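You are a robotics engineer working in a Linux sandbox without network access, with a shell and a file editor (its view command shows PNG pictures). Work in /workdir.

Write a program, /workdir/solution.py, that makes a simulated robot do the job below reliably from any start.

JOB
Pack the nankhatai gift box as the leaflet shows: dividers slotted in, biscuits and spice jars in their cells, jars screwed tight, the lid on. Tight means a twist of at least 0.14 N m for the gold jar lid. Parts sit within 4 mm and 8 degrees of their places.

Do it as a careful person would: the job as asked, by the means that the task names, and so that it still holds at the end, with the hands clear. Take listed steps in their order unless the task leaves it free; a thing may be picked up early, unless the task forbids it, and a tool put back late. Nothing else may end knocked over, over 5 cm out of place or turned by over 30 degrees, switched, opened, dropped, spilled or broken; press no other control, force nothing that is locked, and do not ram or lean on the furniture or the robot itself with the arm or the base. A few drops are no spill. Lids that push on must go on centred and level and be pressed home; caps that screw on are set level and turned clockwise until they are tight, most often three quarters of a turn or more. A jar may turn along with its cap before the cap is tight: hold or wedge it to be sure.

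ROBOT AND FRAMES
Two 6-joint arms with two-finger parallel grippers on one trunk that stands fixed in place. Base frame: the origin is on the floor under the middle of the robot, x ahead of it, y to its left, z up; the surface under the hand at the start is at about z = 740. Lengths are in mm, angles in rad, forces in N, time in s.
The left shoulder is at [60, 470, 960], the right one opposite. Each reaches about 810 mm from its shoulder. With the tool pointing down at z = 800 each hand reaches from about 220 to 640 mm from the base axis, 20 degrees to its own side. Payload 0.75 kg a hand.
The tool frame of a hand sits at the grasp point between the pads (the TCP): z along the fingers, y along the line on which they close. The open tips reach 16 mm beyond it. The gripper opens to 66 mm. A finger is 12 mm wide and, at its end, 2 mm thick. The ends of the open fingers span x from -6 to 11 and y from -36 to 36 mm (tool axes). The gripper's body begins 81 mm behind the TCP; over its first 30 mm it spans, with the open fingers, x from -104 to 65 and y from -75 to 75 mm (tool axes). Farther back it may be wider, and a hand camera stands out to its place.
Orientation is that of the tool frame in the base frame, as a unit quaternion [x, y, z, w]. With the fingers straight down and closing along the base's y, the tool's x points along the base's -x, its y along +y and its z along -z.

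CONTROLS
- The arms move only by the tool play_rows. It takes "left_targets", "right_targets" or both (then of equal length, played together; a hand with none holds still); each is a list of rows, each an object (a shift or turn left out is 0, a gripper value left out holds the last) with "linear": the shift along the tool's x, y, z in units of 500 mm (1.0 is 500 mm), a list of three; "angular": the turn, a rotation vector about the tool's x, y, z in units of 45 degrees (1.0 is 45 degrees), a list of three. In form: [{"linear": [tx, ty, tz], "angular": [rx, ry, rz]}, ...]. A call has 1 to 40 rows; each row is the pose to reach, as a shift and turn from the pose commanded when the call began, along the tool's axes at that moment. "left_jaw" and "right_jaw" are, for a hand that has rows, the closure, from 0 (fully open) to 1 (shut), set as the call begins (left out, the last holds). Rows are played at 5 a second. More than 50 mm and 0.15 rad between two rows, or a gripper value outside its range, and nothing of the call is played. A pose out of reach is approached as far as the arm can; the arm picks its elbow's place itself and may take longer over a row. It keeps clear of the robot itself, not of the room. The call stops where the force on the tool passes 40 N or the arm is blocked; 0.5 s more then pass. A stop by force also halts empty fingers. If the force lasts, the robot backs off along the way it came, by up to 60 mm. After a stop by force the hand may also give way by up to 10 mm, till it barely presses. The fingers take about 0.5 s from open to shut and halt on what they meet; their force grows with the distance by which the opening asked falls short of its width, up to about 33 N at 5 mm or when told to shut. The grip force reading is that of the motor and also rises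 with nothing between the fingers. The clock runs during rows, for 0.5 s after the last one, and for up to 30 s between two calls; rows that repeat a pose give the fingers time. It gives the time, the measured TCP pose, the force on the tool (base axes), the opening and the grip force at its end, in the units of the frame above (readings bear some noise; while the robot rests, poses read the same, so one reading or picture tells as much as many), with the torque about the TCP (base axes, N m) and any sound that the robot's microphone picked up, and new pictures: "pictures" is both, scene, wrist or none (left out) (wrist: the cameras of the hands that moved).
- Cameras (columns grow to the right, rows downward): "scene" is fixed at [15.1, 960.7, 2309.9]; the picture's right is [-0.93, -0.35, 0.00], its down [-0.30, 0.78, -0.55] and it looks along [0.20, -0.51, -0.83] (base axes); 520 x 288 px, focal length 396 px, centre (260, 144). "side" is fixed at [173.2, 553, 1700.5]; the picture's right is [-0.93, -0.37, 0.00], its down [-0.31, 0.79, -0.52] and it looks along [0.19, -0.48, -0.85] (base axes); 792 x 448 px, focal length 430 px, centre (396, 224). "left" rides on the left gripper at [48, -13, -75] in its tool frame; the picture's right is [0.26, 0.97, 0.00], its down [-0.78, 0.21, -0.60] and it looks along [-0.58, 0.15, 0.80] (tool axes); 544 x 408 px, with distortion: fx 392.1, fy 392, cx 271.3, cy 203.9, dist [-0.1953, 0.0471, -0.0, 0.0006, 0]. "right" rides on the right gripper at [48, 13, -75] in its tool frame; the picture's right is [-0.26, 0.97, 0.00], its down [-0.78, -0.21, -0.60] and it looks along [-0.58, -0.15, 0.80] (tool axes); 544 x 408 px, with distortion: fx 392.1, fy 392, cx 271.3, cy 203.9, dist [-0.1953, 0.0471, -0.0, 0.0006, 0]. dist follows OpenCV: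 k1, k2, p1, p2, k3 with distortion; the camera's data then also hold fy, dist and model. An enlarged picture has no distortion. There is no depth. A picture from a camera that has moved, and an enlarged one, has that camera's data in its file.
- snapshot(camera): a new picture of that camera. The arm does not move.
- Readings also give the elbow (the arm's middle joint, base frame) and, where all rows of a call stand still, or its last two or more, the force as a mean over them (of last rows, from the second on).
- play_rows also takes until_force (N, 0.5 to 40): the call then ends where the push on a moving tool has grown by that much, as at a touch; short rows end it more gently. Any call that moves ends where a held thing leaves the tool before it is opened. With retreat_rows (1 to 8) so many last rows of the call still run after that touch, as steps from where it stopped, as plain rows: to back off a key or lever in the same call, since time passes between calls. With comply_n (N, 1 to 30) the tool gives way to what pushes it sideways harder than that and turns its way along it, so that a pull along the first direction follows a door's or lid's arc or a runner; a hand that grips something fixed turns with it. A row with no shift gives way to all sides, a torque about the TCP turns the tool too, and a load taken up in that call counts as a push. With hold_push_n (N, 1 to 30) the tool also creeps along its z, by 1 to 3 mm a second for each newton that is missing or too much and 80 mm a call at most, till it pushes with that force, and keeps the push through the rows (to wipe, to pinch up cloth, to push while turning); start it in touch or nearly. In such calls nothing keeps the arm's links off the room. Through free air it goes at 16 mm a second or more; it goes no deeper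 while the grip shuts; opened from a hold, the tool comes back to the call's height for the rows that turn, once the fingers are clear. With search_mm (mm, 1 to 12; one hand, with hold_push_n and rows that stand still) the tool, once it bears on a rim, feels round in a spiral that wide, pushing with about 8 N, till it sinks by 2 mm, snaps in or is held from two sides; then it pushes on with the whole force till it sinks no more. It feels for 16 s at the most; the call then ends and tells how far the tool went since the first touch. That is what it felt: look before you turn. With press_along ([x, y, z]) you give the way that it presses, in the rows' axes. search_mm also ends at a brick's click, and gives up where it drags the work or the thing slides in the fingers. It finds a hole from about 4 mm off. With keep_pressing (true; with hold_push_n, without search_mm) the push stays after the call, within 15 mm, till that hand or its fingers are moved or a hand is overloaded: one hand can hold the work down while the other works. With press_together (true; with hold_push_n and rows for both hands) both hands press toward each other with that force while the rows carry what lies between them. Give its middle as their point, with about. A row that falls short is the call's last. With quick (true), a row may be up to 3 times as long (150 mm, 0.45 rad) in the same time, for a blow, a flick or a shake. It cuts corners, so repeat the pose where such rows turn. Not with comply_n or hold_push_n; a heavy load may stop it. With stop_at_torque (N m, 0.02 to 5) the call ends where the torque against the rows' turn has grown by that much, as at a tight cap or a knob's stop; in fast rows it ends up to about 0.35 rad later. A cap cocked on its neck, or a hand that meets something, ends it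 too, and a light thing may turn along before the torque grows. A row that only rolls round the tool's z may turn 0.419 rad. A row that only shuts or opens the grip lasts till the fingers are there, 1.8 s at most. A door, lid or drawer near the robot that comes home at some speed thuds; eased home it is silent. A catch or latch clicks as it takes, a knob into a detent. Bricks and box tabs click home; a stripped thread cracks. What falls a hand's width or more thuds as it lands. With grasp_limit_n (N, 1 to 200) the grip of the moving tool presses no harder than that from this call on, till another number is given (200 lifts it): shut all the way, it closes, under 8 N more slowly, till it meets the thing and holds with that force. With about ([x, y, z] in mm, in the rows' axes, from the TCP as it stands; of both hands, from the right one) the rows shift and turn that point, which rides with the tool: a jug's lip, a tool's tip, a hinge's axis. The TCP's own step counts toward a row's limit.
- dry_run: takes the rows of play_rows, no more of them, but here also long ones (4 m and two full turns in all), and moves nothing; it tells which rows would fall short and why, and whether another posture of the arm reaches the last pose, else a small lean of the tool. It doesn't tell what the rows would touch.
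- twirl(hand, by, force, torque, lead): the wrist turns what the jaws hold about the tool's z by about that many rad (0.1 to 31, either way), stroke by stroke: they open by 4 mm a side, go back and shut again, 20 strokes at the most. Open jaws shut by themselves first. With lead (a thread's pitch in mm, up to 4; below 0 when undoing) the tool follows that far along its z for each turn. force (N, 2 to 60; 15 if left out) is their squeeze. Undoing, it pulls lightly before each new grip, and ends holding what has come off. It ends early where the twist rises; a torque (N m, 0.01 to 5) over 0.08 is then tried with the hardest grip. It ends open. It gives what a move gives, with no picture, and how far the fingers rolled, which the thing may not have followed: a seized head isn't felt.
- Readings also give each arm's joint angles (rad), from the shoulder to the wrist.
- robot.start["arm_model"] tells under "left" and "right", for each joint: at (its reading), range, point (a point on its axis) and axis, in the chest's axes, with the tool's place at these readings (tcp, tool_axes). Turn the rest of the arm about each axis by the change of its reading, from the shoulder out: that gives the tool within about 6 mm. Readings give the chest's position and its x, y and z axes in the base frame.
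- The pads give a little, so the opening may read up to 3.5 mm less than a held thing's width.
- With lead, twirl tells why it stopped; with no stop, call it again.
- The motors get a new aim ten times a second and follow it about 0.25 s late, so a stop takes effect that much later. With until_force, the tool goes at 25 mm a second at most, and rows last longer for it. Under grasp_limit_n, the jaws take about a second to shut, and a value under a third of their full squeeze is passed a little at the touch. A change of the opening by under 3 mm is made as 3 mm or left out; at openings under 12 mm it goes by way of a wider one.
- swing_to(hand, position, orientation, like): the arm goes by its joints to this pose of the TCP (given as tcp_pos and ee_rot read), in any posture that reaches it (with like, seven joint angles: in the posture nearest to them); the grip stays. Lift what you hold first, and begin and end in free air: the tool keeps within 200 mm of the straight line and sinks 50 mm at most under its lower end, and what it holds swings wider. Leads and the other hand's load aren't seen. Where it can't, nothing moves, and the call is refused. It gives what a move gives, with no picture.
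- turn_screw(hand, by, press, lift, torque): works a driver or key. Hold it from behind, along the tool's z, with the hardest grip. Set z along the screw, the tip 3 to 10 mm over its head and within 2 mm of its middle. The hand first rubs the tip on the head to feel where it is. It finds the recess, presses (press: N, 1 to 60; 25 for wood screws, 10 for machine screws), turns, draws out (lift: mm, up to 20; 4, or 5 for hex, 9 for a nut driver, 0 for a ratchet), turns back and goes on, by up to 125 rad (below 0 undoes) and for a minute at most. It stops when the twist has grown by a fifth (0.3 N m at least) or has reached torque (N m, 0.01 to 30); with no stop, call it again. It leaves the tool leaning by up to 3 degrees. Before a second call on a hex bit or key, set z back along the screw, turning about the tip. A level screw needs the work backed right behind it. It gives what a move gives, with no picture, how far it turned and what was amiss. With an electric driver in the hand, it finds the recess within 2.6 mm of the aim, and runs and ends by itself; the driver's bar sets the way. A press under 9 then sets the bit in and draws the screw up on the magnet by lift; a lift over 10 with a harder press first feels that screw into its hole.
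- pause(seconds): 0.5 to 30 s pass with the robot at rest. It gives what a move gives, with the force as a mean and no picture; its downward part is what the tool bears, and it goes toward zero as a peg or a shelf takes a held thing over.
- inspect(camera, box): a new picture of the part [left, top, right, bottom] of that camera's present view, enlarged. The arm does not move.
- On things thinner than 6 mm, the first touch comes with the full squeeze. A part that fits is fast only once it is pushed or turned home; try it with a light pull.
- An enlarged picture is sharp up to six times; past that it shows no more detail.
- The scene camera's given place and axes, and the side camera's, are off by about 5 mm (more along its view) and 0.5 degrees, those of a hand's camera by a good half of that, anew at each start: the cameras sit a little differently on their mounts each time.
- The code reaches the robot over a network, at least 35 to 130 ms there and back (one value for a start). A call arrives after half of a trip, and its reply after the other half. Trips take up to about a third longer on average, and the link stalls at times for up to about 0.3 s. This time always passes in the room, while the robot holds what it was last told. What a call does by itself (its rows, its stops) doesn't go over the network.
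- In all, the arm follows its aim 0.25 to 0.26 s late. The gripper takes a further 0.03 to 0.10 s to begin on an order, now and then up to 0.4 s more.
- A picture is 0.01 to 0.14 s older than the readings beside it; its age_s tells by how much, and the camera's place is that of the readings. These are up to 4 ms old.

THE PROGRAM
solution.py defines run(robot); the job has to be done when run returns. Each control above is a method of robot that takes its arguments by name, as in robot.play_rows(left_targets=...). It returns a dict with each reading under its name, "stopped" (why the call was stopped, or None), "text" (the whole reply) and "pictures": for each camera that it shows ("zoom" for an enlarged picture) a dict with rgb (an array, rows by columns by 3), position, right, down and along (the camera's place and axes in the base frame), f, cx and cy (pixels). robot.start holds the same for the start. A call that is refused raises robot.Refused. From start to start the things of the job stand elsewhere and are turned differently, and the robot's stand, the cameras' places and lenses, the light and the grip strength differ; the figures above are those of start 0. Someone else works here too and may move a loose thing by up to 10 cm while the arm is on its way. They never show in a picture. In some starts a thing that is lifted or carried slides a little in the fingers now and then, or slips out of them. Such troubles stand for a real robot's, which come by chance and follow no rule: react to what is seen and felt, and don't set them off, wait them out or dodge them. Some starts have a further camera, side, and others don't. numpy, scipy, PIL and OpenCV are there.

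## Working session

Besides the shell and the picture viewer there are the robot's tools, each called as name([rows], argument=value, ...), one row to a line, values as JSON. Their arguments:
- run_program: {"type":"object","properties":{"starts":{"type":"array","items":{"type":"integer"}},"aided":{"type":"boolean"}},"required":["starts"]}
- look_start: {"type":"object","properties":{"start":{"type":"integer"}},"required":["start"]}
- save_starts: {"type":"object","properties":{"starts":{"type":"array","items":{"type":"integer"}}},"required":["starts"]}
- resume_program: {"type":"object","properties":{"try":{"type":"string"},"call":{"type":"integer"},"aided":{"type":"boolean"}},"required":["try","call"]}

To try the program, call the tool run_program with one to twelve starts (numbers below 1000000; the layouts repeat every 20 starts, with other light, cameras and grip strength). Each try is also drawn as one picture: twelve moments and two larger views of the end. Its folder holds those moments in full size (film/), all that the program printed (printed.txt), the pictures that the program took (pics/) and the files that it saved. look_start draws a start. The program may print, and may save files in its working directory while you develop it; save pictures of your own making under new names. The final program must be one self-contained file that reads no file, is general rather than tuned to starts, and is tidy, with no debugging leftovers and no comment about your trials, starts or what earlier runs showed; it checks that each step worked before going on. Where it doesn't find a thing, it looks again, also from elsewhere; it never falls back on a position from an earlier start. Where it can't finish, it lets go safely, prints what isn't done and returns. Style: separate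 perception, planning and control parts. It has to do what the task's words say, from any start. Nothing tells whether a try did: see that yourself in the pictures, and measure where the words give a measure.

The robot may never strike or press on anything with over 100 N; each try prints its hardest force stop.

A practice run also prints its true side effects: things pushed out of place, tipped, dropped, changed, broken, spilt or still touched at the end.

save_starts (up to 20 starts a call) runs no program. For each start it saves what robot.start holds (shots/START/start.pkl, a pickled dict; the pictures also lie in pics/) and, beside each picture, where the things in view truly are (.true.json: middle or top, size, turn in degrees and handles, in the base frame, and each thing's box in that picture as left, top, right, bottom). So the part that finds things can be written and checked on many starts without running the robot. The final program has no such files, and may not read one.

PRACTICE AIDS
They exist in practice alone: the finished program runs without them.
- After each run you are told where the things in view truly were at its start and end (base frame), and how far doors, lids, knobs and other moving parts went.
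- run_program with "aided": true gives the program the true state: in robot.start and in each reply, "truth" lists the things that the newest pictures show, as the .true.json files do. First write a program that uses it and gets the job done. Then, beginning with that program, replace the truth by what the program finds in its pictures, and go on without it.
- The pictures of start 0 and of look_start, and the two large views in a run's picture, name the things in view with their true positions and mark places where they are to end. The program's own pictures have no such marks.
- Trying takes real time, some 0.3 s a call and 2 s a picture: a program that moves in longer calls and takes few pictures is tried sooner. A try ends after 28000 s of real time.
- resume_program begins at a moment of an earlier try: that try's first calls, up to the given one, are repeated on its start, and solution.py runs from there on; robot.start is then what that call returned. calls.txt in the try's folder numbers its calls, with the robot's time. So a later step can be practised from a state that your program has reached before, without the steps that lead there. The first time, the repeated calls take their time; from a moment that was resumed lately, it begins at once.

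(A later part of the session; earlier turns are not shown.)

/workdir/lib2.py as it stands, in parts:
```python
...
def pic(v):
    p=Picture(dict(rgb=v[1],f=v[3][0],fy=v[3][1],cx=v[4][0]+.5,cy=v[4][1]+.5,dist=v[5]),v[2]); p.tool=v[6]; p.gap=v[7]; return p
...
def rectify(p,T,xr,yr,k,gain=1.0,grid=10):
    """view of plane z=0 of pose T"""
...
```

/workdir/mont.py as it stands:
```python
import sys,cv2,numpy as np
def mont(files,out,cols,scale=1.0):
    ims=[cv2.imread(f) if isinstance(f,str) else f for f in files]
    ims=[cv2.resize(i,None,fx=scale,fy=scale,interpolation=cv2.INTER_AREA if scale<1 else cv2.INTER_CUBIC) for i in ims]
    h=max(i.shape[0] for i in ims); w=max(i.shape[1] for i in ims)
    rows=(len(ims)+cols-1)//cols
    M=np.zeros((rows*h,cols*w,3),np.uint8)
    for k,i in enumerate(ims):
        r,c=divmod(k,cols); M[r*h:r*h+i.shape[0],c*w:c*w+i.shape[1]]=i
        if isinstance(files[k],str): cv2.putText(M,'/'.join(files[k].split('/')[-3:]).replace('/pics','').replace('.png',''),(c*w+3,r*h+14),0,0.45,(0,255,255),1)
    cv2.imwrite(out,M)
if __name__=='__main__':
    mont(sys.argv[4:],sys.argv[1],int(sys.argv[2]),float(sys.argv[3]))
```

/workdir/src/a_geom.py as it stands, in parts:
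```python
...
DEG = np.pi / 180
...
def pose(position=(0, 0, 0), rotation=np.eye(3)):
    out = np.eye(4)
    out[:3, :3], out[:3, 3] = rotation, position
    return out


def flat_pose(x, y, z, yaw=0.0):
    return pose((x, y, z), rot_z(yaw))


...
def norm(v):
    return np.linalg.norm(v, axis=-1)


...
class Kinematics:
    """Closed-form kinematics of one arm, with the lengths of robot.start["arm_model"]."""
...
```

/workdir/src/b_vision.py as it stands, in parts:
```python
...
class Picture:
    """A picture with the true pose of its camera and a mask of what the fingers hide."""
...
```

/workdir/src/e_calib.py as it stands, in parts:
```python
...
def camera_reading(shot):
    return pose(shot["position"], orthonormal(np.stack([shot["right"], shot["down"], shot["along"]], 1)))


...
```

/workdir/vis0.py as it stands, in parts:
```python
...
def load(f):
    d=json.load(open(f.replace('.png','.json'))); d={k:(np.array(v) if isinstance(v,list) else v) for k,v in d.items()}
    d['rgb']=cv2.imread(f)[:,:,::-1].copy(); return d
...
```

View /workdir/v/m1.png

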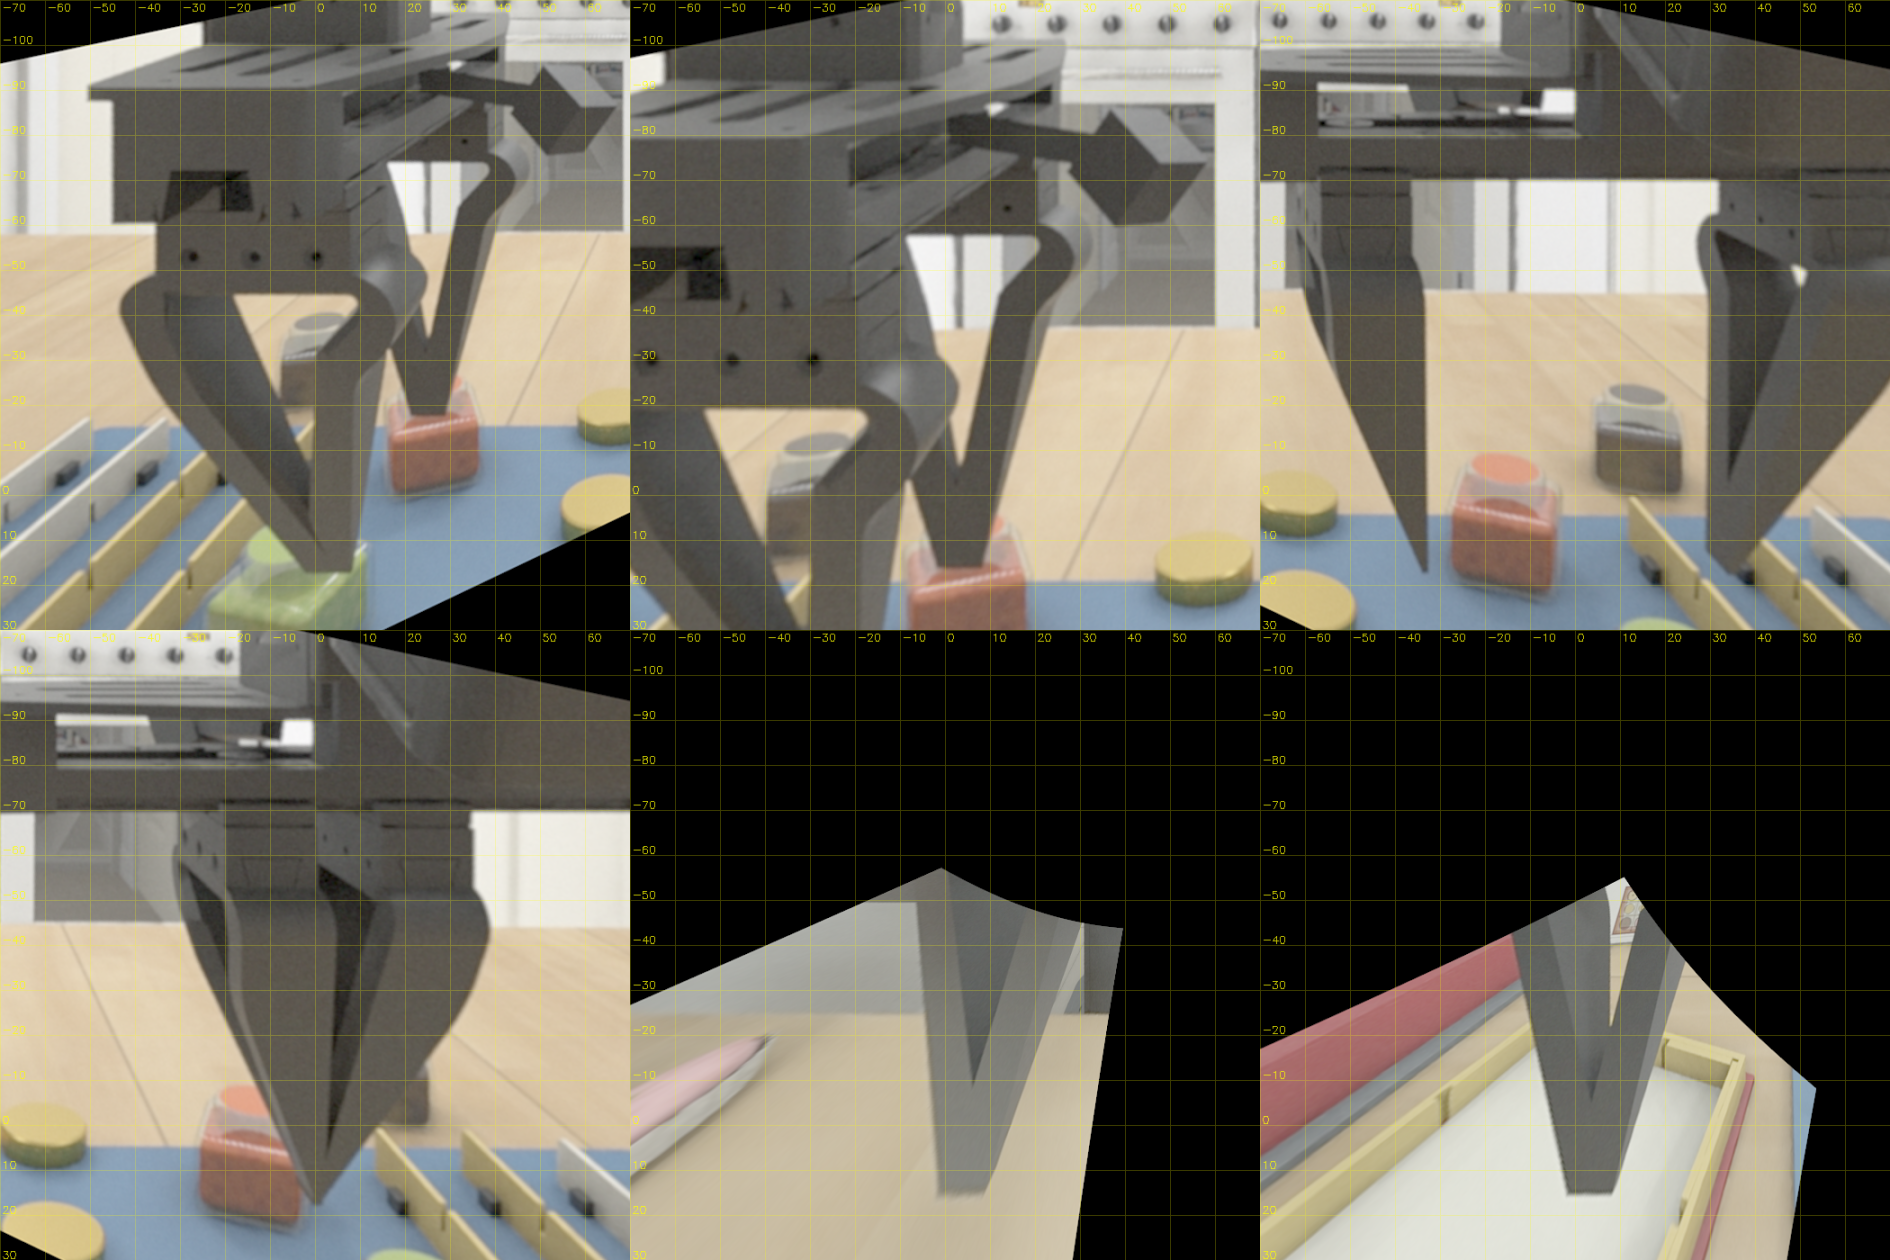

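```bash
cd /workdir && cat show_truth2.py; python3 - <<'E'
import json,glob,numpy as np
t=json.load(open(glob.glob('shots/0/pics/*scene.true.json')[0] if glob.glob('shots/0/pics/*scene.true.json') else glob.glob('shots/0/*.true.json')[0]))
print(json.dumps(t)[:3000])
E
python3 show_truth2.py | cut -c1-260 | head -70
```

```text
import json,pickle,glob
for s in range(20):
    T={}
    st=pickle.load(open(f'shots/{s}/start.pkl','rb'))
    print('== ',s, 'side' in st['pictures'], st['pictures']['scene']['position'], st['pictures']['scene']['f'])
    for f in glob.glob(f'shots/{s}/pics/*.true.json'):
        for t in json.load(open(f))['things']:
            T[(t['name'],tuple(t['centre']))]=t
    o=''
    for k in sorted(T):
        t=T[k]; n=t['name'].replace('square ','').replace(' biscuit case','').replace('divider','').replace('gift ','').replace(' jar','')
        o+='%s(%d,%d,%d|%s%s) '%(n,*t['centre'],int(t['yaw']) if 'biscuit' not in t['name'] else '', '' if t['tilt'] in (0,180) else ' T%d'%t['tilt'])
    if s>=7: print(o)
{"time_s": 0.0, "things": [{"name": "gift box", "centre": [434.0, 25.0, 753.0], "size": [212.0, 197.0, 27.0], "yaw": -77.0, "tilt": 0, "foot_top_z": [740.0, 767.0], "box": [221, 122, 268, 166]}, {"name": "long divider", "centre": [480.0, 300.0, 758.0], "size": [192.0, 3.0, 21.0], "yaw": -90.0, "tilt": 0, "foot_top_z": [748.0, 769.0], "box": [203, 169, 222, 207]}, {"name": "long divider", "centre": [520.0, 300.0, 758.0], "size": [192.0, 3.0, 21.0], "yaw": -90.0, "tilt": 0, "foot_top_z": [748.0, 769.0], "box": [194, 166, 214, 204]}, {"name": "short divider", "centre": [560.0, 300.0, 758.0], "size": [177.0, 3.0, 21.0], "yaw": -90.0, "tilt": 180, "foot_top_z": [748.0, 769.0], "box": [187, 165, 205, 200]}, {"name": "short divider", "centre": [600.0, 300.0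, 758.0], "size": [177.0, 3.0, 21.0], "yaw": -90.0, "tilt": 180, "foot_top_z": [748.0, 769.0], "box": [178, 162, 197, 197]}, {"name": "square saffron jar", "centre": [415.0, 373.0, 770.0], "size": [46.0, 46.0, 44.0], "yaw": -23.0, "tilt": 0, "foot_top_z": [748.0, 792.0], "box": [212, 199, 227, 214]}, {"name": "square pistachio jar", "centre": [429.0, 249.0, 770.0], "size": [46.0, 46.0, 44.0], "yaw": -77.0, "tilt": 0, "foot_top_z": [748.0, 792.0], "box": [222, 175, 234, 188]}, {"name": "square clove jar", "centre": [518.0, 474.0, 762.0], "size": [46.0, 46.0, 44.0], "yaw": 68.0, "tilt": 0, "foot_top_z": [740.0, 784.0], "box": [179, 212, 195, 228]}, {"name": "cardamom biscuit case", "centre": [315.0, -338.0, 764.0], "size": [49.0, 49.0, 33.0], "yaw": 177.0, "tilt": 0, "foot_top_z": [748.0, 781.0], "box": [289, 88, 299, 98]}, {"name": "rose biscuit case", "centre": [288.0, -155.0, 764.0], "size": [49.0, 49.0, 33.0], "yaw": -90.0, "tilt": 0, "foot_top_z": [748.0, 781.0], "box": [283, 117, 293, 127]}, {"name": "cocoa biscuit case", "centre": [375.0, -438.0, 756.0], "size": [49.0, 49.0, 33.0], "yaw": -171.0, "tilt": 0, "foot_top_z": [740.0, 773.0], "box": [285, 73, 294, 82]}, {"name": "cocoa biscuit case", "centre": [360.0, -158.0, 764.0], "size": [49.0, 49.0, 33.0], "yaw": 47.0, "tilt": 0, "foot_top_z": [748.0, 781.0]}, {"name": "rose biscuit case", "centre": [387.0, -337.0, 764.0], "size": [49.0, 49.0, 33.0], "yaw": -90.0, "tilt": 0, "foot_top_z": [748.0, 781.0], "box": [276, 85, 286, 94]}, {"name": "cardamom biscuit case", "centre": [317.0, -255.0, 764.0], "size": [49.0, 49.0, 33.0], "yaw": -90.0, "tilt": 0, "foot_top_z": [748.0, 781.0], "box": [284, 100, 294, 110]}, {"name": "gift box lid", "centre": [532.0, -255.0, 786.0], "size": [211.0, 196.0, 76.0], "yaw": -90.0, "tilt":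 0, "foot_top_z": [748.0, 824.0], "box": [222, 68, 272, 109]}, {"name": "gold jar lid", "centre": [328.0, 417.0, 754.0], "size": [42.0, 42.0, 12.0], "yaw": -39.0, "tilt": 0, "foot_top_z": [748.0, 760.0], "box": [229, 218, 240, 229]}]}
==  0 True [  15.1  960.7 2309.9] 395.6
==  1 True [-207.2 1199.1 1945.9] 395.6
==  2 True [ 160.8  741.7 1475.4] 305.4
==  3 True [-477.3  907.3 2114. ] 395.6
==  4 True [  64.5 -647.8 2001.8] 386.3
==  5 True [-413.  1120.9 2110.9] 395.6
==  6 True [ 160.6  557.8 1673.7] 284.8
==  7 True [-338.7  806.7 1802.3] 395.6
cardamom(315,-157,764|) cardamom(488,-340,756|) cocoa(322,-247,764|) cocoa(385,-80,764|) box(467,108,753|-97) box lid(533,-155,786|-87) gold lid(513,551,746|103) long (480,400,758|-90) long (520,400,758|-90) rose(306,-71,764|) rose(392,-244,764|) short (560,40
==  8 True [-490.1 1155.4 1852.6] 395.6
cardamom(317,-205,764|) cardamom(387,-205,764|) cocoa(294,-298,764|) cocoa(387,-123,764|) box(433,73,753|-159) box lid(532,-205,786|-90) gold lid(385,499,746|-70) long (480,350,758|-90) long (520,350,758|-90) rose(317,-123,764|) rose(445,-373,756|) short (560,
==  9 True [-231.9  927.4 1566.3] 395.6
cardamom(331,-237,764|) cardamom(401,-239,764|) cocoa(401,-324,764|) cocoa(404,-157,764|) box(495,24,753|-88) box lid(546,-244,786|-92) gold lid(298,364,754|140) long (480,300,758|-90) long (520,300,758|-90) rose(334,-155,764|) rose(426,-434,756|) short (560,3
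==  10 True [ 919.4 -660.4 1460.7] 315.4
cardamom(334,-339,764|) cardamom(356,-523,756|) cocoa(387,-273,764|) cocoa(485,-511,756|) box(486,-90,753|-81) box lid(532,-355,786|-90) gold lid(344,298,754|-97) long (480,200,758|-90) long (520,200,758|-90) rose(317,-273,764|) rose(387,-437,764|) short (560,
==  11 True [   9.6  904.  1390.9] 389.6
cardamom(307,-234,764|) cardamom(317,-155,764|) cocoa(318,-311,756|) cocoa(387,-73,764|) box(452,110,753|-11) box lid(545,-127,786|178) gold lid(330,480,754|90) long (480,400,758|-90) long (520,400,758|-90) rose(291,-70,764|) rose(496,-339,756|) short (560,400
==  12 True [ 875.8  449.6 1670.1] 274.1
cardamom(317,-255,764|) cardamom(387,-255,764|) cocoa(385,-349,764|) cocoa(431,-136,764|) box(466,42,753|-86) box lid(554,-335,785|-76 T3) gold lid(311,450,746|91) long (480,300,758|-90) long (520,300,758|-90) rose(317,-439,756|) rose(317,-173,764|) short (560
==  13 True [ 684.5  883.8 1460. ] 284.8
cardamom(294,-181,764|) cardamom(385,-183,764|) cocoa(301,-278,764|) cocoa(391,-101,764|) box(465,86,753|-90) box lid(530,-193,786|-94) gold lid(299,407,754|-78) long (480,350,758|-90) long (520,350,758|-90) rose(321,-97,764|) rose(382,-373,756|) short (560,35
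==  14 True [ 653.9 -657.5 1622.8] 305.8
cardamom(317,-305,764|) cardamom(467,-456,756|) cocoa(385,-419,764|) cocoa(393,-247,764|) box(454,-60,753|-178) box lid(532,-305,786|-90) gold lid(382,343,754|20) long (476,240,758|-91) long (516,239,758|-91) rose(306,-230,764|) rose(310,-482,756|) short (556,
==  15 True [  48.3  535.9 1648. ] 267.1
cardamom(372,-191,764|) cardamom(442,-196,764|) cocoa(356,-309,764|) cocoa(448,-115,764|) box(597,98,753|-90) box lid(586,-207,786|-94) gold lid(485,473,753|-167 T22) long (530,350,758|-90) long (570,350,758|-90) rose(378,-109,764|) rose(520,-361,756|) short (
==  16 True [-157.9 1075.2 2182.9] 395.6
cardamom(349,-325,764|) cardamom(367,-205,764|) cocoa(437,-123,764|) cocoa(502,-368,756|) box(533,95,753|6) box lid(582,-205,786|-90) gold lid(544,499,746|60) long (530,350,758|-90) long (570,350,758|-90) rose(331,-129,763| T21) rose(437,-287,764|) short (610,
==  17 True [ 467.   917.1 1809.2] 357.4
cardamom(374,-336,764|) cardamom(444,-338,764|) cocoa(423,-529,756|) cocoa(446,-256,764|) box(454,-64,753|14) box lid(589,-343,786|-92) gold lid(473,405,746|-56) long (530,200,758|-90) long (570,200,758|-90) rose(376,-254,764|) rose(402,-428,764|) short (610,2
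==  18 True [ 116.2  806.6 1393.2] 294.4
cardamom(404,-284,764|) cardamom(507,-384,756|) cocoa(420,-380,756|) cocoa(487,-123,764|) box(595,75,753|-90) box lid(643,-149,785|-91 T3) gold lid(401,374,754|72) long (580,350,758|-90) long (620,350,758|-90) rose(379,-139,763| T20) rose(638,-316,764|) short 
==  19 True [ 896.8  726.8 1870.7] 370.7
cardamom(313,-260,764|) cardamom(386,-239,764|) cocoa(385,-157,764|) cocoa(441,-404,756|) box(477,35,753|-94) box lid(531,-236,786|-89) gold lid(399,454,746|-109) long (480,300,758|-90) long (520,300,758|-90) rose(315,-158,764|) rose(347,-373,762| T19) short (
```

```bash
cd /workdir && tail -30 runs/008_start0/printed.txt | cut -c1-250; ls runs/008_start0; python3 - <<'E'
import pickle
f=open('/workdir/runs/008_start0/log.pkl','rb'); n,kw,r=pickle.load(f)
for t in r['truth']: print(t)
E
```

```text
left 246 278 [0.11] 0.09
left 234 297 [0.3  0.26] 0.07
left 353 390 [0.45 0.73 0.51] 0.09
left 302 378 [0.47 0.83 0.5  0.43] 0.1
left 238 288 [0.55 0.86 0.81 0.65 0.65] 0.1
left 229 285 [1.   1.41 1.1  0.72 0.92 1.43] 0.18
left 262 308 [1.23 1.6  1.14 0.65 1.21 1.   1.  ] 0.17
left 365 408 [1.21 1.59 1.22 0.65 1.13 1.14 1.08 0.99] 0.11
left 314 360 [1.05 1.61 1.34 0.75 1.17 1.12 1.14 0.99 0.77] 0.14
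[ 0.    0.12 -0.15 -3.09 -0.06 -1.89  0.    0.   -1.58  0.18 -0.07  0.    0.43  0.28  0.49 -0.17  0.06  0.02]
right 243 292 [1.06 1.61 1.35 0.75 1.17 1.12 1.14 0.99 0.77 0.13] 0.44
right 216 295 [1.05 1.61 1.36 0.75 1.17 1.1  1.14 0.99 0.77 0.66 0.47] 0.34
right 332 390 [1.06 1.61 1.35 0.75 1.17 1.11 1.14 0.99 0.76 0.68 0.67 0.48] 0.25
right 284 344 [1.06 1.61 1.35 0.75 1.17 1.11 1.14 0.99 0.76 1.31 1.14 0.64 0.94] 0.41
right 250 302 [1.06 1.61 1.35 0.75 1.17 1.11 1.14 0.99 0.76 1.49 1.15 0.66 1.48 0.71] 0.29
right 269 329 [1.06 1.61 1.35 0.75 1.17 1.11 1.14 0.99 0.76 1.36 1.19 0.79 1.71 0.96 0.9 ] 0.38
right 228 263 [1.06 1.61 1.35 0.75 1.17 1.11 1.14 0.99 0.76 1.49 1.05 0.84 1.7  1.19 0.88 1.08] 0.25
right 338 408 [1.06 1.61 1.35 0.75 1.17 1.11 1.14 0.99 0.76 1.56 0.92 1.05 1.6  1.17 1.22 0.96 0.78] 0.29
right 299 349 [1.06 1.61 1.35 0.75 1.17 1.11 1.14 0.99 0.76 1.55 1.   1.05 1.5  1.28 1.3  0.99 0.7  1.24] 0.31
[-0.53 -0.22  0.49  1.65 -0.01  2.15  1.    0.56  1.24  0.07  0.04 -0.01  3.37 -0.36 -2.12 -0.13  0.13  0.04]
[array([ 433.09,   26.2 , -135.15])]
no [429. 249. 770.]
no [518. 474. 762.]
no [328. 417. 754.]
calls.txt
film
film.png
log.pkl
pics
printed.txt
solution.py
views.pkl
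{'name': 'gift box', 'centre': [434.0, 25.0, 753.0], 'size': [212.0, 197.0, 27.0], 'yaw': -77.0, 'tilt': 0, 'foot_top_z': [740.0, 767.0]}
{'name': 'long divider', 'centre': [480.0, 300.0, 758.0], 'size': [192.0, 3.0, 21.0], 'yaw': -90.0, 'tilt': 0, 'foot_top_z': [748.0, 769.0]}
{'name': 'long divider', 'centre': [520.0, 300.0, 758.0], 'size': [192.0, 3.0, 21.0], 'yaw': -90.0, 'tilt': 0, 'foot_top_z': [748.0, 769.0]}
{'name': 'short divider', 'centre': [560.0, 300.0, 758.0], 'size': [177.0, 3.0, 21.0], 'yaw': -90.0, 'tilt': 180, 'foot_top_z': [748.0, 769.0]}
{'name': 'short divider', 'centre': [600.0, 300.0, 758.0], 'size': [177.0, 3.0, 21.0], 'yaw': -90.0, 'tilt': 180, 'foot_top_z': [748.0, 769.0]}
{'name': 'square saffron jar', 'centre': [415.0, 373.0, 770.0], 'size': [46.0, 46.0, 44.0], 'yaw': -23.0, 'tilt': 0, 'foot_top_z': [748.0, 792.0]}
{'name': 'square pistachio jar', 'centre': [429.0, 249.0, 770.0], 'size': [46.0, 46.0, 44.0], 'yaw': -77.0, 'tilt': 0, 'foot_top_z': [748.0, 792.0]}
{'name': 'square clove jar', 'centre': [518.0, 474.0, 762.0], 'size': [46.0, 46.0, 44.0], 'yaw': 68.0, 'tilt': 0, 'foot_top_z': [740.0, 784.0]}
{'name': 'cardamom biscuit case', 'centre': [315.0, -338.0, 764.0], 'size': [49.0, 49.0, 33.0], 'yaw': 177.0, 'tilt': 0, 'foot_top_z': [748.0, 781.0]}
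{'name': 'rose biscuit case', 'centre': [288.0, -155.0, 764.0], 'size': [49.0, 49.0, 33.0], 'yaw': -90.0, 'tilt': 0, 'foot_top_z': [748.0, 781.0]}
{'name': 'cocoa biscuit case', 'centre': [375.0, -438.0, 756.0], 'size': [49.0, 49.0, 33.0], 'yaw': -171.0, 'tilt': 0, 'foot_top_z': [740.0, 773.0]}
{'name': 'cocoa biscuit case', 'centre': [360.0, -158.0, 764.0], 'size': [49.0, 49.0, 33.0], 'yaw': 47.0, 'tilt': 0, 'foot_top_z': [748.0, 781.0]}
{'name': 'rose biscuit case', 'centre': [387.0, -337.0, 764.0], 'size': [49.0, 49.0, 33.0], 'yaw': -90.0, 'tilt': 0, 'foot_top_z': [748.0, 781.0]}
{'name': 'cardamom biscuit case', 'centre': [317.0, -255.0, 764.0], 'size': [49.0, 49.0, 33.0], 'yaw': -90.0, 'tilt': 0, 'foot_top_z': [748.0, 781.0]}
{'name': 'gift box lid', 'centre': [532.0, -255.0, 786.0], 'size': [211.0, 196.0, 76.0], 'yaw': -90.0, 'tilt': 0, 'foot_top_z': [748.0, 824.0]}
{'name': 'gold jar lid', 'centre': [328.0, 417.0, 754.0], 'size': [42.0, 42.0, 12.0], 'yaw': -39.0, 'tilt': 0, 'foot_top_z': [748.0, 760.0]}
```

```bash
cd /workdir && cat > t11.py <<'E'
import json,pickle,glob,numpy as np
L=np.array([60,470]);R=np.array([60,-470])
ALL={}
for s in range(20):
    T={}
    for f in glob.glob(f'shots/{s}/pics/*.true.json'):
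        for t in json.load(open(f))['things']:
            T[(t['name'],tuple(t['centre']))]=t
    T=list(T.values()); ALL[s]=T
    g=lambda n:[t for t in T if n in t['name']]
    d=lambda t,S:int(np.linalg.norm(np.array(t['centre'][:2])-S))
    b=[t for t in T if t['name']=='gift box'][0]; l=g('box lid')[0]; dv=sorted(g('divider'),key=lambda t:t['centre'][0])
    print(s,'box',b['centre'][:2],b['yaw'],'L',d(b,L),'R',d(b,R),'| lid',l['centre'][:2],l['yaw'],'R',d(l,R),'| div0',dv[0]['centre'][:2],dv[0]['yaw'],[d(t,L) for t in dv],'| jars',[d(t,L) for t in g('square')],'| bis',sorted(d(t,R) for t in g('biscuit'))[-2:], [ (t['name'][:9],t['tilt']) for t in T if 0<t['tilt']<170])
pickle.dump(ALL,open('truth_all.pkl','wb'))
E
python3 t11.py
```

```text
0 box [434.0, 25.0] -77.0 L 581 R 620 | lid [532.0, -255.0] -90.0 R 518 | div0 [480.0, 300.0] -90.0 [453, 490, 528, 566] | jars [368, 430, 458] | bis [388, 432] []
1 box [498.0, -83.0] -93.0 L 705 R 584 | lid [532.0, -355.0] -90.0 R 485 | div0 [490.0, 185.0] -94.0 [515, 551, 586, 623] | jars [450, 490, 318] | bis [381, 438] []
2 box [524.0, 40.0] 177.0 L 632 R 689 | lid [532.0, -255.0] -90.0 R 518 | div0 [480.0, 300.0] -90.0 [453, 490, 528, 566] | jars [250, 453, 396] | bis [391, 441] [('rose bisc', 18)]
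3 box [513.0, -26.0] 83.0 L 671 R 634 | lid [542.0, -359.0] -86.0 R 494 | div0 [480.0, 250.0] -90.0 [474, 509, 546, 583] | jars [416, 460, 402] | bis [355, 412] [('rose bisc', 18)]
4 box [554.0, -53.0] -89.0 L 719 R 646 | lid [632.0, -305.0] -90.0 R 595 | div0 [582.0, 232.0] -89.0 [573, 609, 646, 683] | jars [460, 555, 344] | bis [457, 493] [('rose bisc', 19)]
5 box [494.0, 73.0] -164.0 L 588 R 695 | lid [532.0, -205.0] -90.0 R 541 | div0 [490.0, 344.0] -91.0 [448, 486, 525, 564] | jars [380, 434, 295] | bis [431, 476] []
6 box [494.0, 45.0] -94.0 L 607 R 673 | lid [532.0, -255.0] -90.0 R 518 | div0 [480.0, 300.0] -90.0 [453, 490, 528, 566] | jars [264, 456, 341] | bis [416, 441] [('square cl', 10)]
7 box [467.0, 108.0] -97.0 L 544 R 706 | lid [533.0, -155.0] -87.0 R 568 | div0 [480.0, 400.0] -90.0 [425, 465, 504, 544] | jars [291, 397, 381] | bis [468, 507] [('square pi', 15), ('square cl', 11)]
8 box [433.0, 73.0] -159.0 L 544 R 658 | lid [532.0, -205.0] -90.0 R 541 | div0 [480.0, 350.0] -90.0 [436, 475, 514, 553] | jars [355, 403, 284] | bis [431, 476] []
9 box [495.0, 24.0] -88.0 L 623 R 658 | lid [546.0, -244.0] -92.0 R 535 | div0 [480.0, 300.0] -90.0 [453, 490, 528, 566] | jars [353, 443, 375] | bis [417, 465] [('square cl', 11)]
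10 box [486.0, -90.0] -81.0 L 703 R 570 | lid [532.0, -355.0] -90.0 R 485 | div0 [480.0, 200.0] -90.0 [499, 533, 568, 603] | jars [420, 527, 407] | bis [381, 426] []
11 box [452.0, 110.0] -11.0 L 532 R 700 | lid [545.0, -127.0] 178.0 R 594 | div0 [480.0, 400.0] -90.0 [425, 465, 504, 544] | jars [403, 373, 350] | bis [461, 514] []
12 box [466.0, 42.0] -86.0 L 589 R 653 | lid [554.0, -335.0] -76.0 R 512 | div0 [480.0, 300.0] -90.0 [453, 490, 528, 566] | jars [342, 426, 381] | bis [392, 499] [('gift box ', 3)]
13 box [465.0, 86.0] -90.0 L 558 R 687 | lid [530.0, -193.0] -94.0 R 545 | div0 [480.0, 350.0] -90.0 [436, 475, 514, 553] | jars [388, 270, 352] | bis [455, 495] []
14 box [454.0, -60.0] -178.0 L 660 R 568 | lid [532.0, -305.0] -90.0 R 500 | div0 [476.0, 240.0] -91.0 [475, 511, 547, 584] | jars [245, 486, 402] | bis [400, 407] []
15 box [597.0, 98.0] -90.0 L 653 R 781 | lid [586.0, -207.0] -94.0 R 588 | div0 [530.0, 350.0] -90.0 [485, 523, 562, 602] | jars [303, 439, 434] | bis [481, 525] [('gold jar ', 22)]
16 box [533.0, 95.0] 6.0 L 603 R 736 | lid [582.0, -205.0] -90.0 R 585 | div0 [530.0, 350.0] -90.0 [485, 523, 562, 602] | jars [326, 271, 401] | bis [453, 512] [('square pi', 16), ('rose bisc', 21)]
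17 box [454.0, -64.0] 14.0 L 663 R 565 | lid [589.0, -343.0] -92.0 R 544 | div0 [530.0, 200.0] -90.0 [542, 577, 612, 648] | jars [465, 531, 500] | bis [406, 441] []
18 box [595.0, 75.0] -90.0 L 665 R 763 | lid [643.0, -149.0] -91.0 R 665 | div0 [580.0, 350.0] -90.0 [533, 572, 611, 651] | jars [557, 507, 481] | bis [550, 598] [('square sa', 6), ('square pi', 16), ('rose bisc', 20), ('gift box ', 3)]
19 box [477.0, 35.0] -94.0 L 602 R 654 | lid [531.0, -236.0] -89.0 R 525 | div0 [480.0, 300.0] -90.0 [453, 490, 528, 566] | jars [354, 455, 257] | bis [402, 451] [('square cl', 13), ('rose bisc', 19)]
```

```bash
cd /workdir && cat > t10.py <<'E'
from lib2 import *
V=[pic(v) for v in pickle.load(open('runs/008_start0/views.pkl','rb'))]
ims=[]
def top(i,x,y,z,yaw,r=35,k=8,g=1.3): ims.append(rectify(V[i],flat_pose(x,y,z,yaw*DEG),(-r,r),(-r,r),k,g,5))
top(1,429,249,792,-77); top(3,429,249,792,-77); top(5,518,474,784,68,g=1.8); top(7,415,373,792,-23)
top(9,328,417,760,0); top(14,315,-338,770,0); top(18,375,-438,762,0); top(22,532,-255,824,0)
mont(ims,'v/m1.png',4,.85)
E
python3 t10.py
```

```text
(no output)
```

View /workdir/v/m1.png

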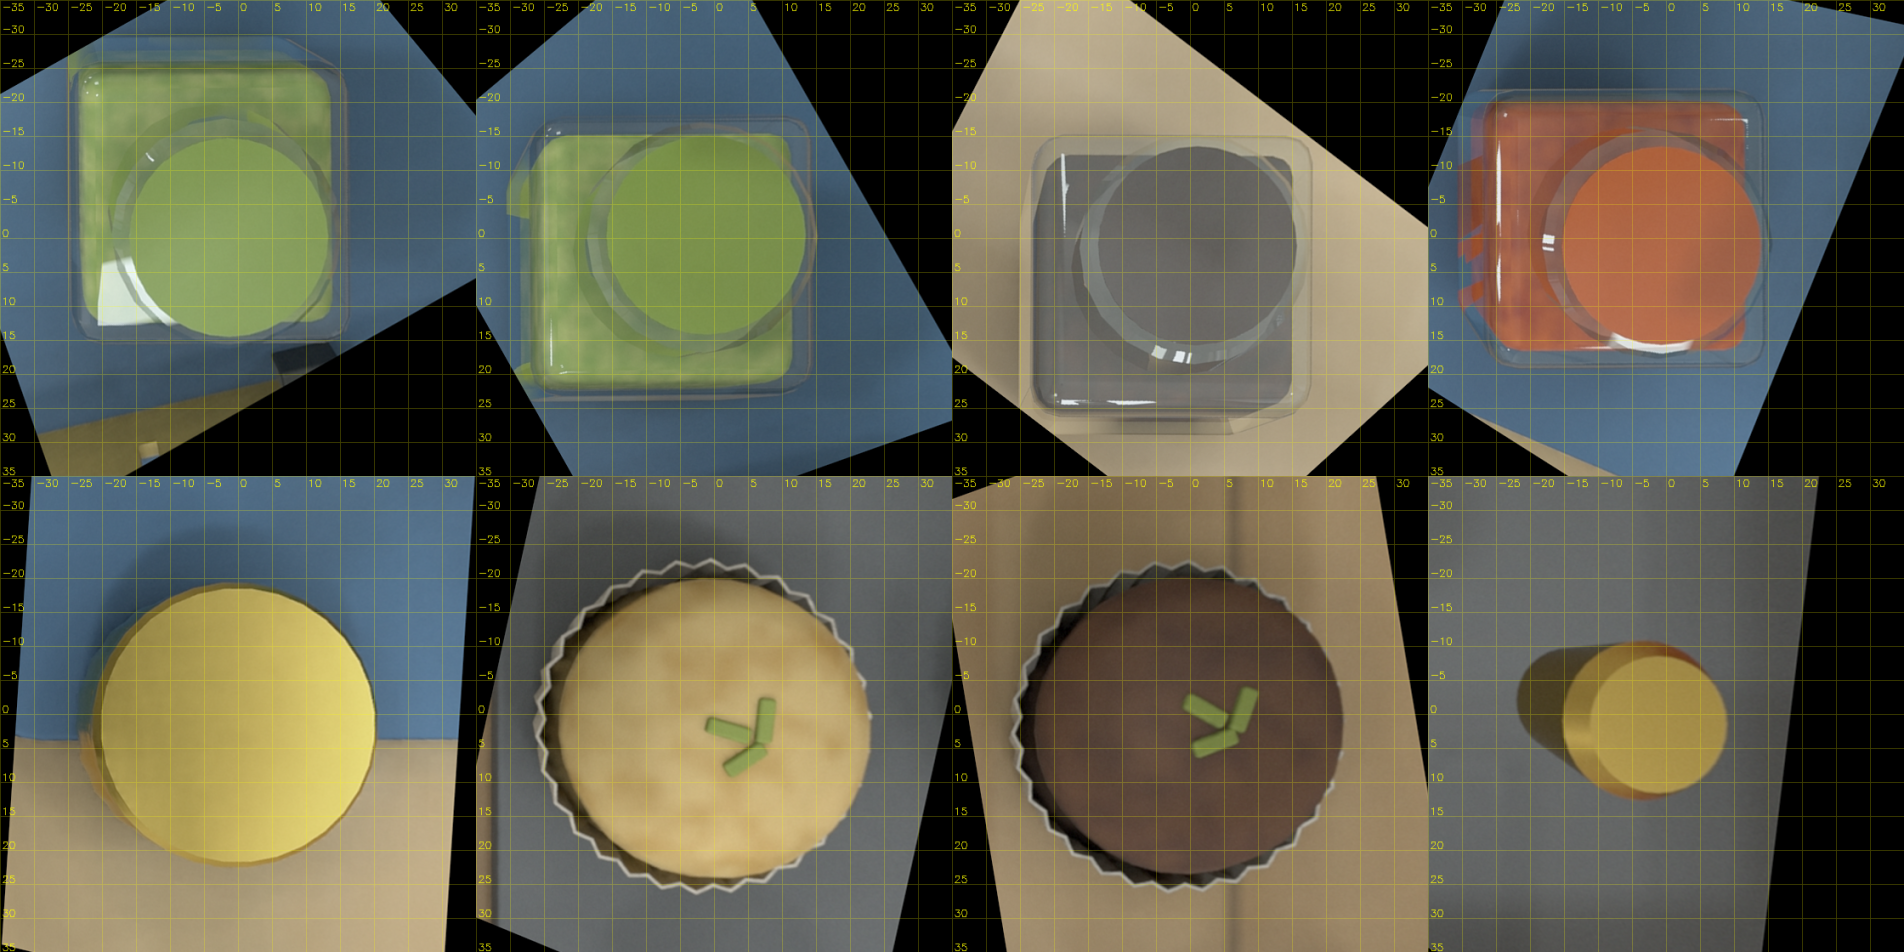

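```bash
cd /workdir && cat > t10.py <<'E'
from lib2 import *
V=[pic(v) for v in pickle.load(open('runs/008_start0/views.pkl','rb'))]
ims=[]
side=np.array([[0,0,1],[-1,0,0],[0,-1,0.]])
for i,x in ((10,480),(10,520),(12,520),(12,560),(12,600)):
    ims.append(rectify(V[i],pose((x-1.25,300,748),side),(-105,105),(-28,6),8,1.5,5))
mont(ims,'v/m1.png',1,1)
ims=[rectify(V[i],flat_pose(532,-255,804,-90*DEG),(-115,115),(-110,110),3,1.3,10) for i in (19,20,21)]
mont(ims,'v/m2.png',3,.9)
E
python3 t10.py
```

```text
(no output)
```

View /workdir/v/m1.png

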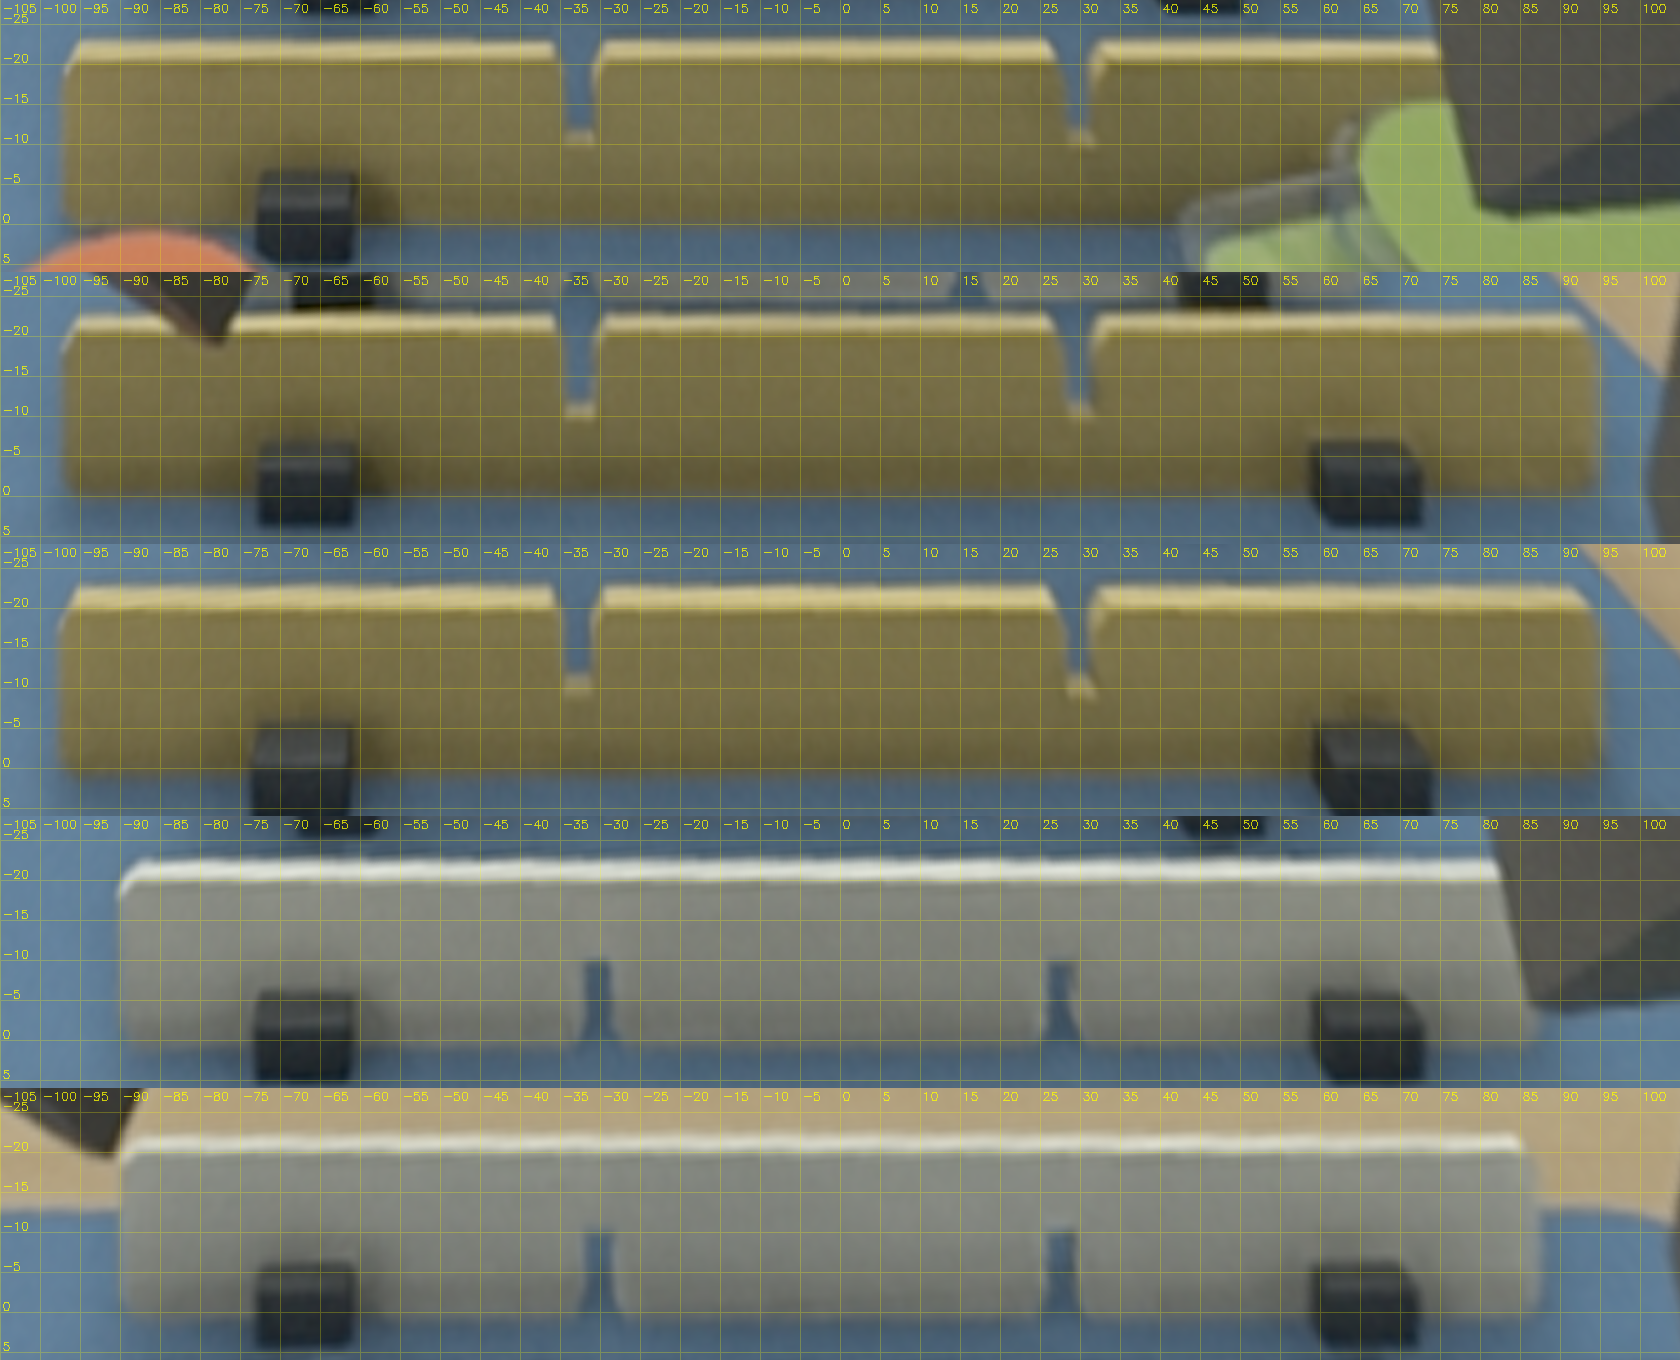

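View /workdir/v/m2.png

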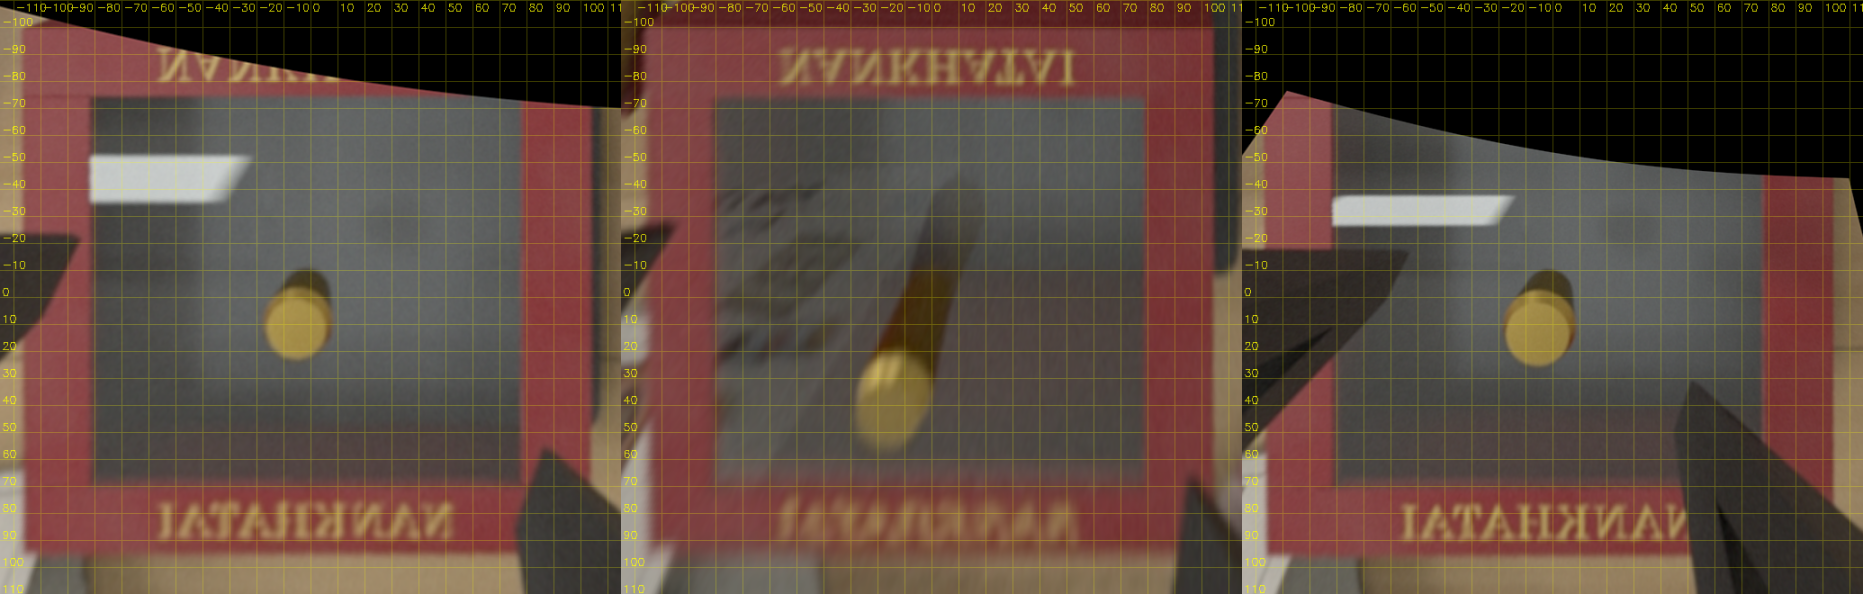

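```bash
cd /workdir && cat > t12.py <<'E'
from lib2 import *
ims=[]
for s in range(20):
    st=pickle.load(open(f'shots/{s}/start.pkl','rb'))
    c='side' if 'side' in st['pictures'] else 'scene'
    sh=st['pictures'][c]; p=Picture(sh,camera_reading(sh))
    im=rectify(p,pose((0,0,744),np.array([[0,-1,0],[-1,0,0],[0,0,-1.]])),(-650,650),(-950,-150),.38,1.1,100)
    cv2.putText(im,str(s),(30,40),0,1,(0,0,255),2); ims.append(im)
mont(ims,'v/m1.png',4,1)
print(Kinematics(st,'left').limits,Kinematics(st,'right').limits)
E
python3 t12.py
```

```text
[[-3.05  3.05]
 [-1.82  1.22]
 [ 0.03  3.11]
 [-3.05  3.05]
 [-1.83  2.2 ]
 [-3.05  3.05]] [[-3.05  3.05]
 [-1.82  1.22]
 [ 0.03  3.11]
 [-3.05  3.05]
 [-1.83  2.2 ]
 [-3.05  3.05]]
```

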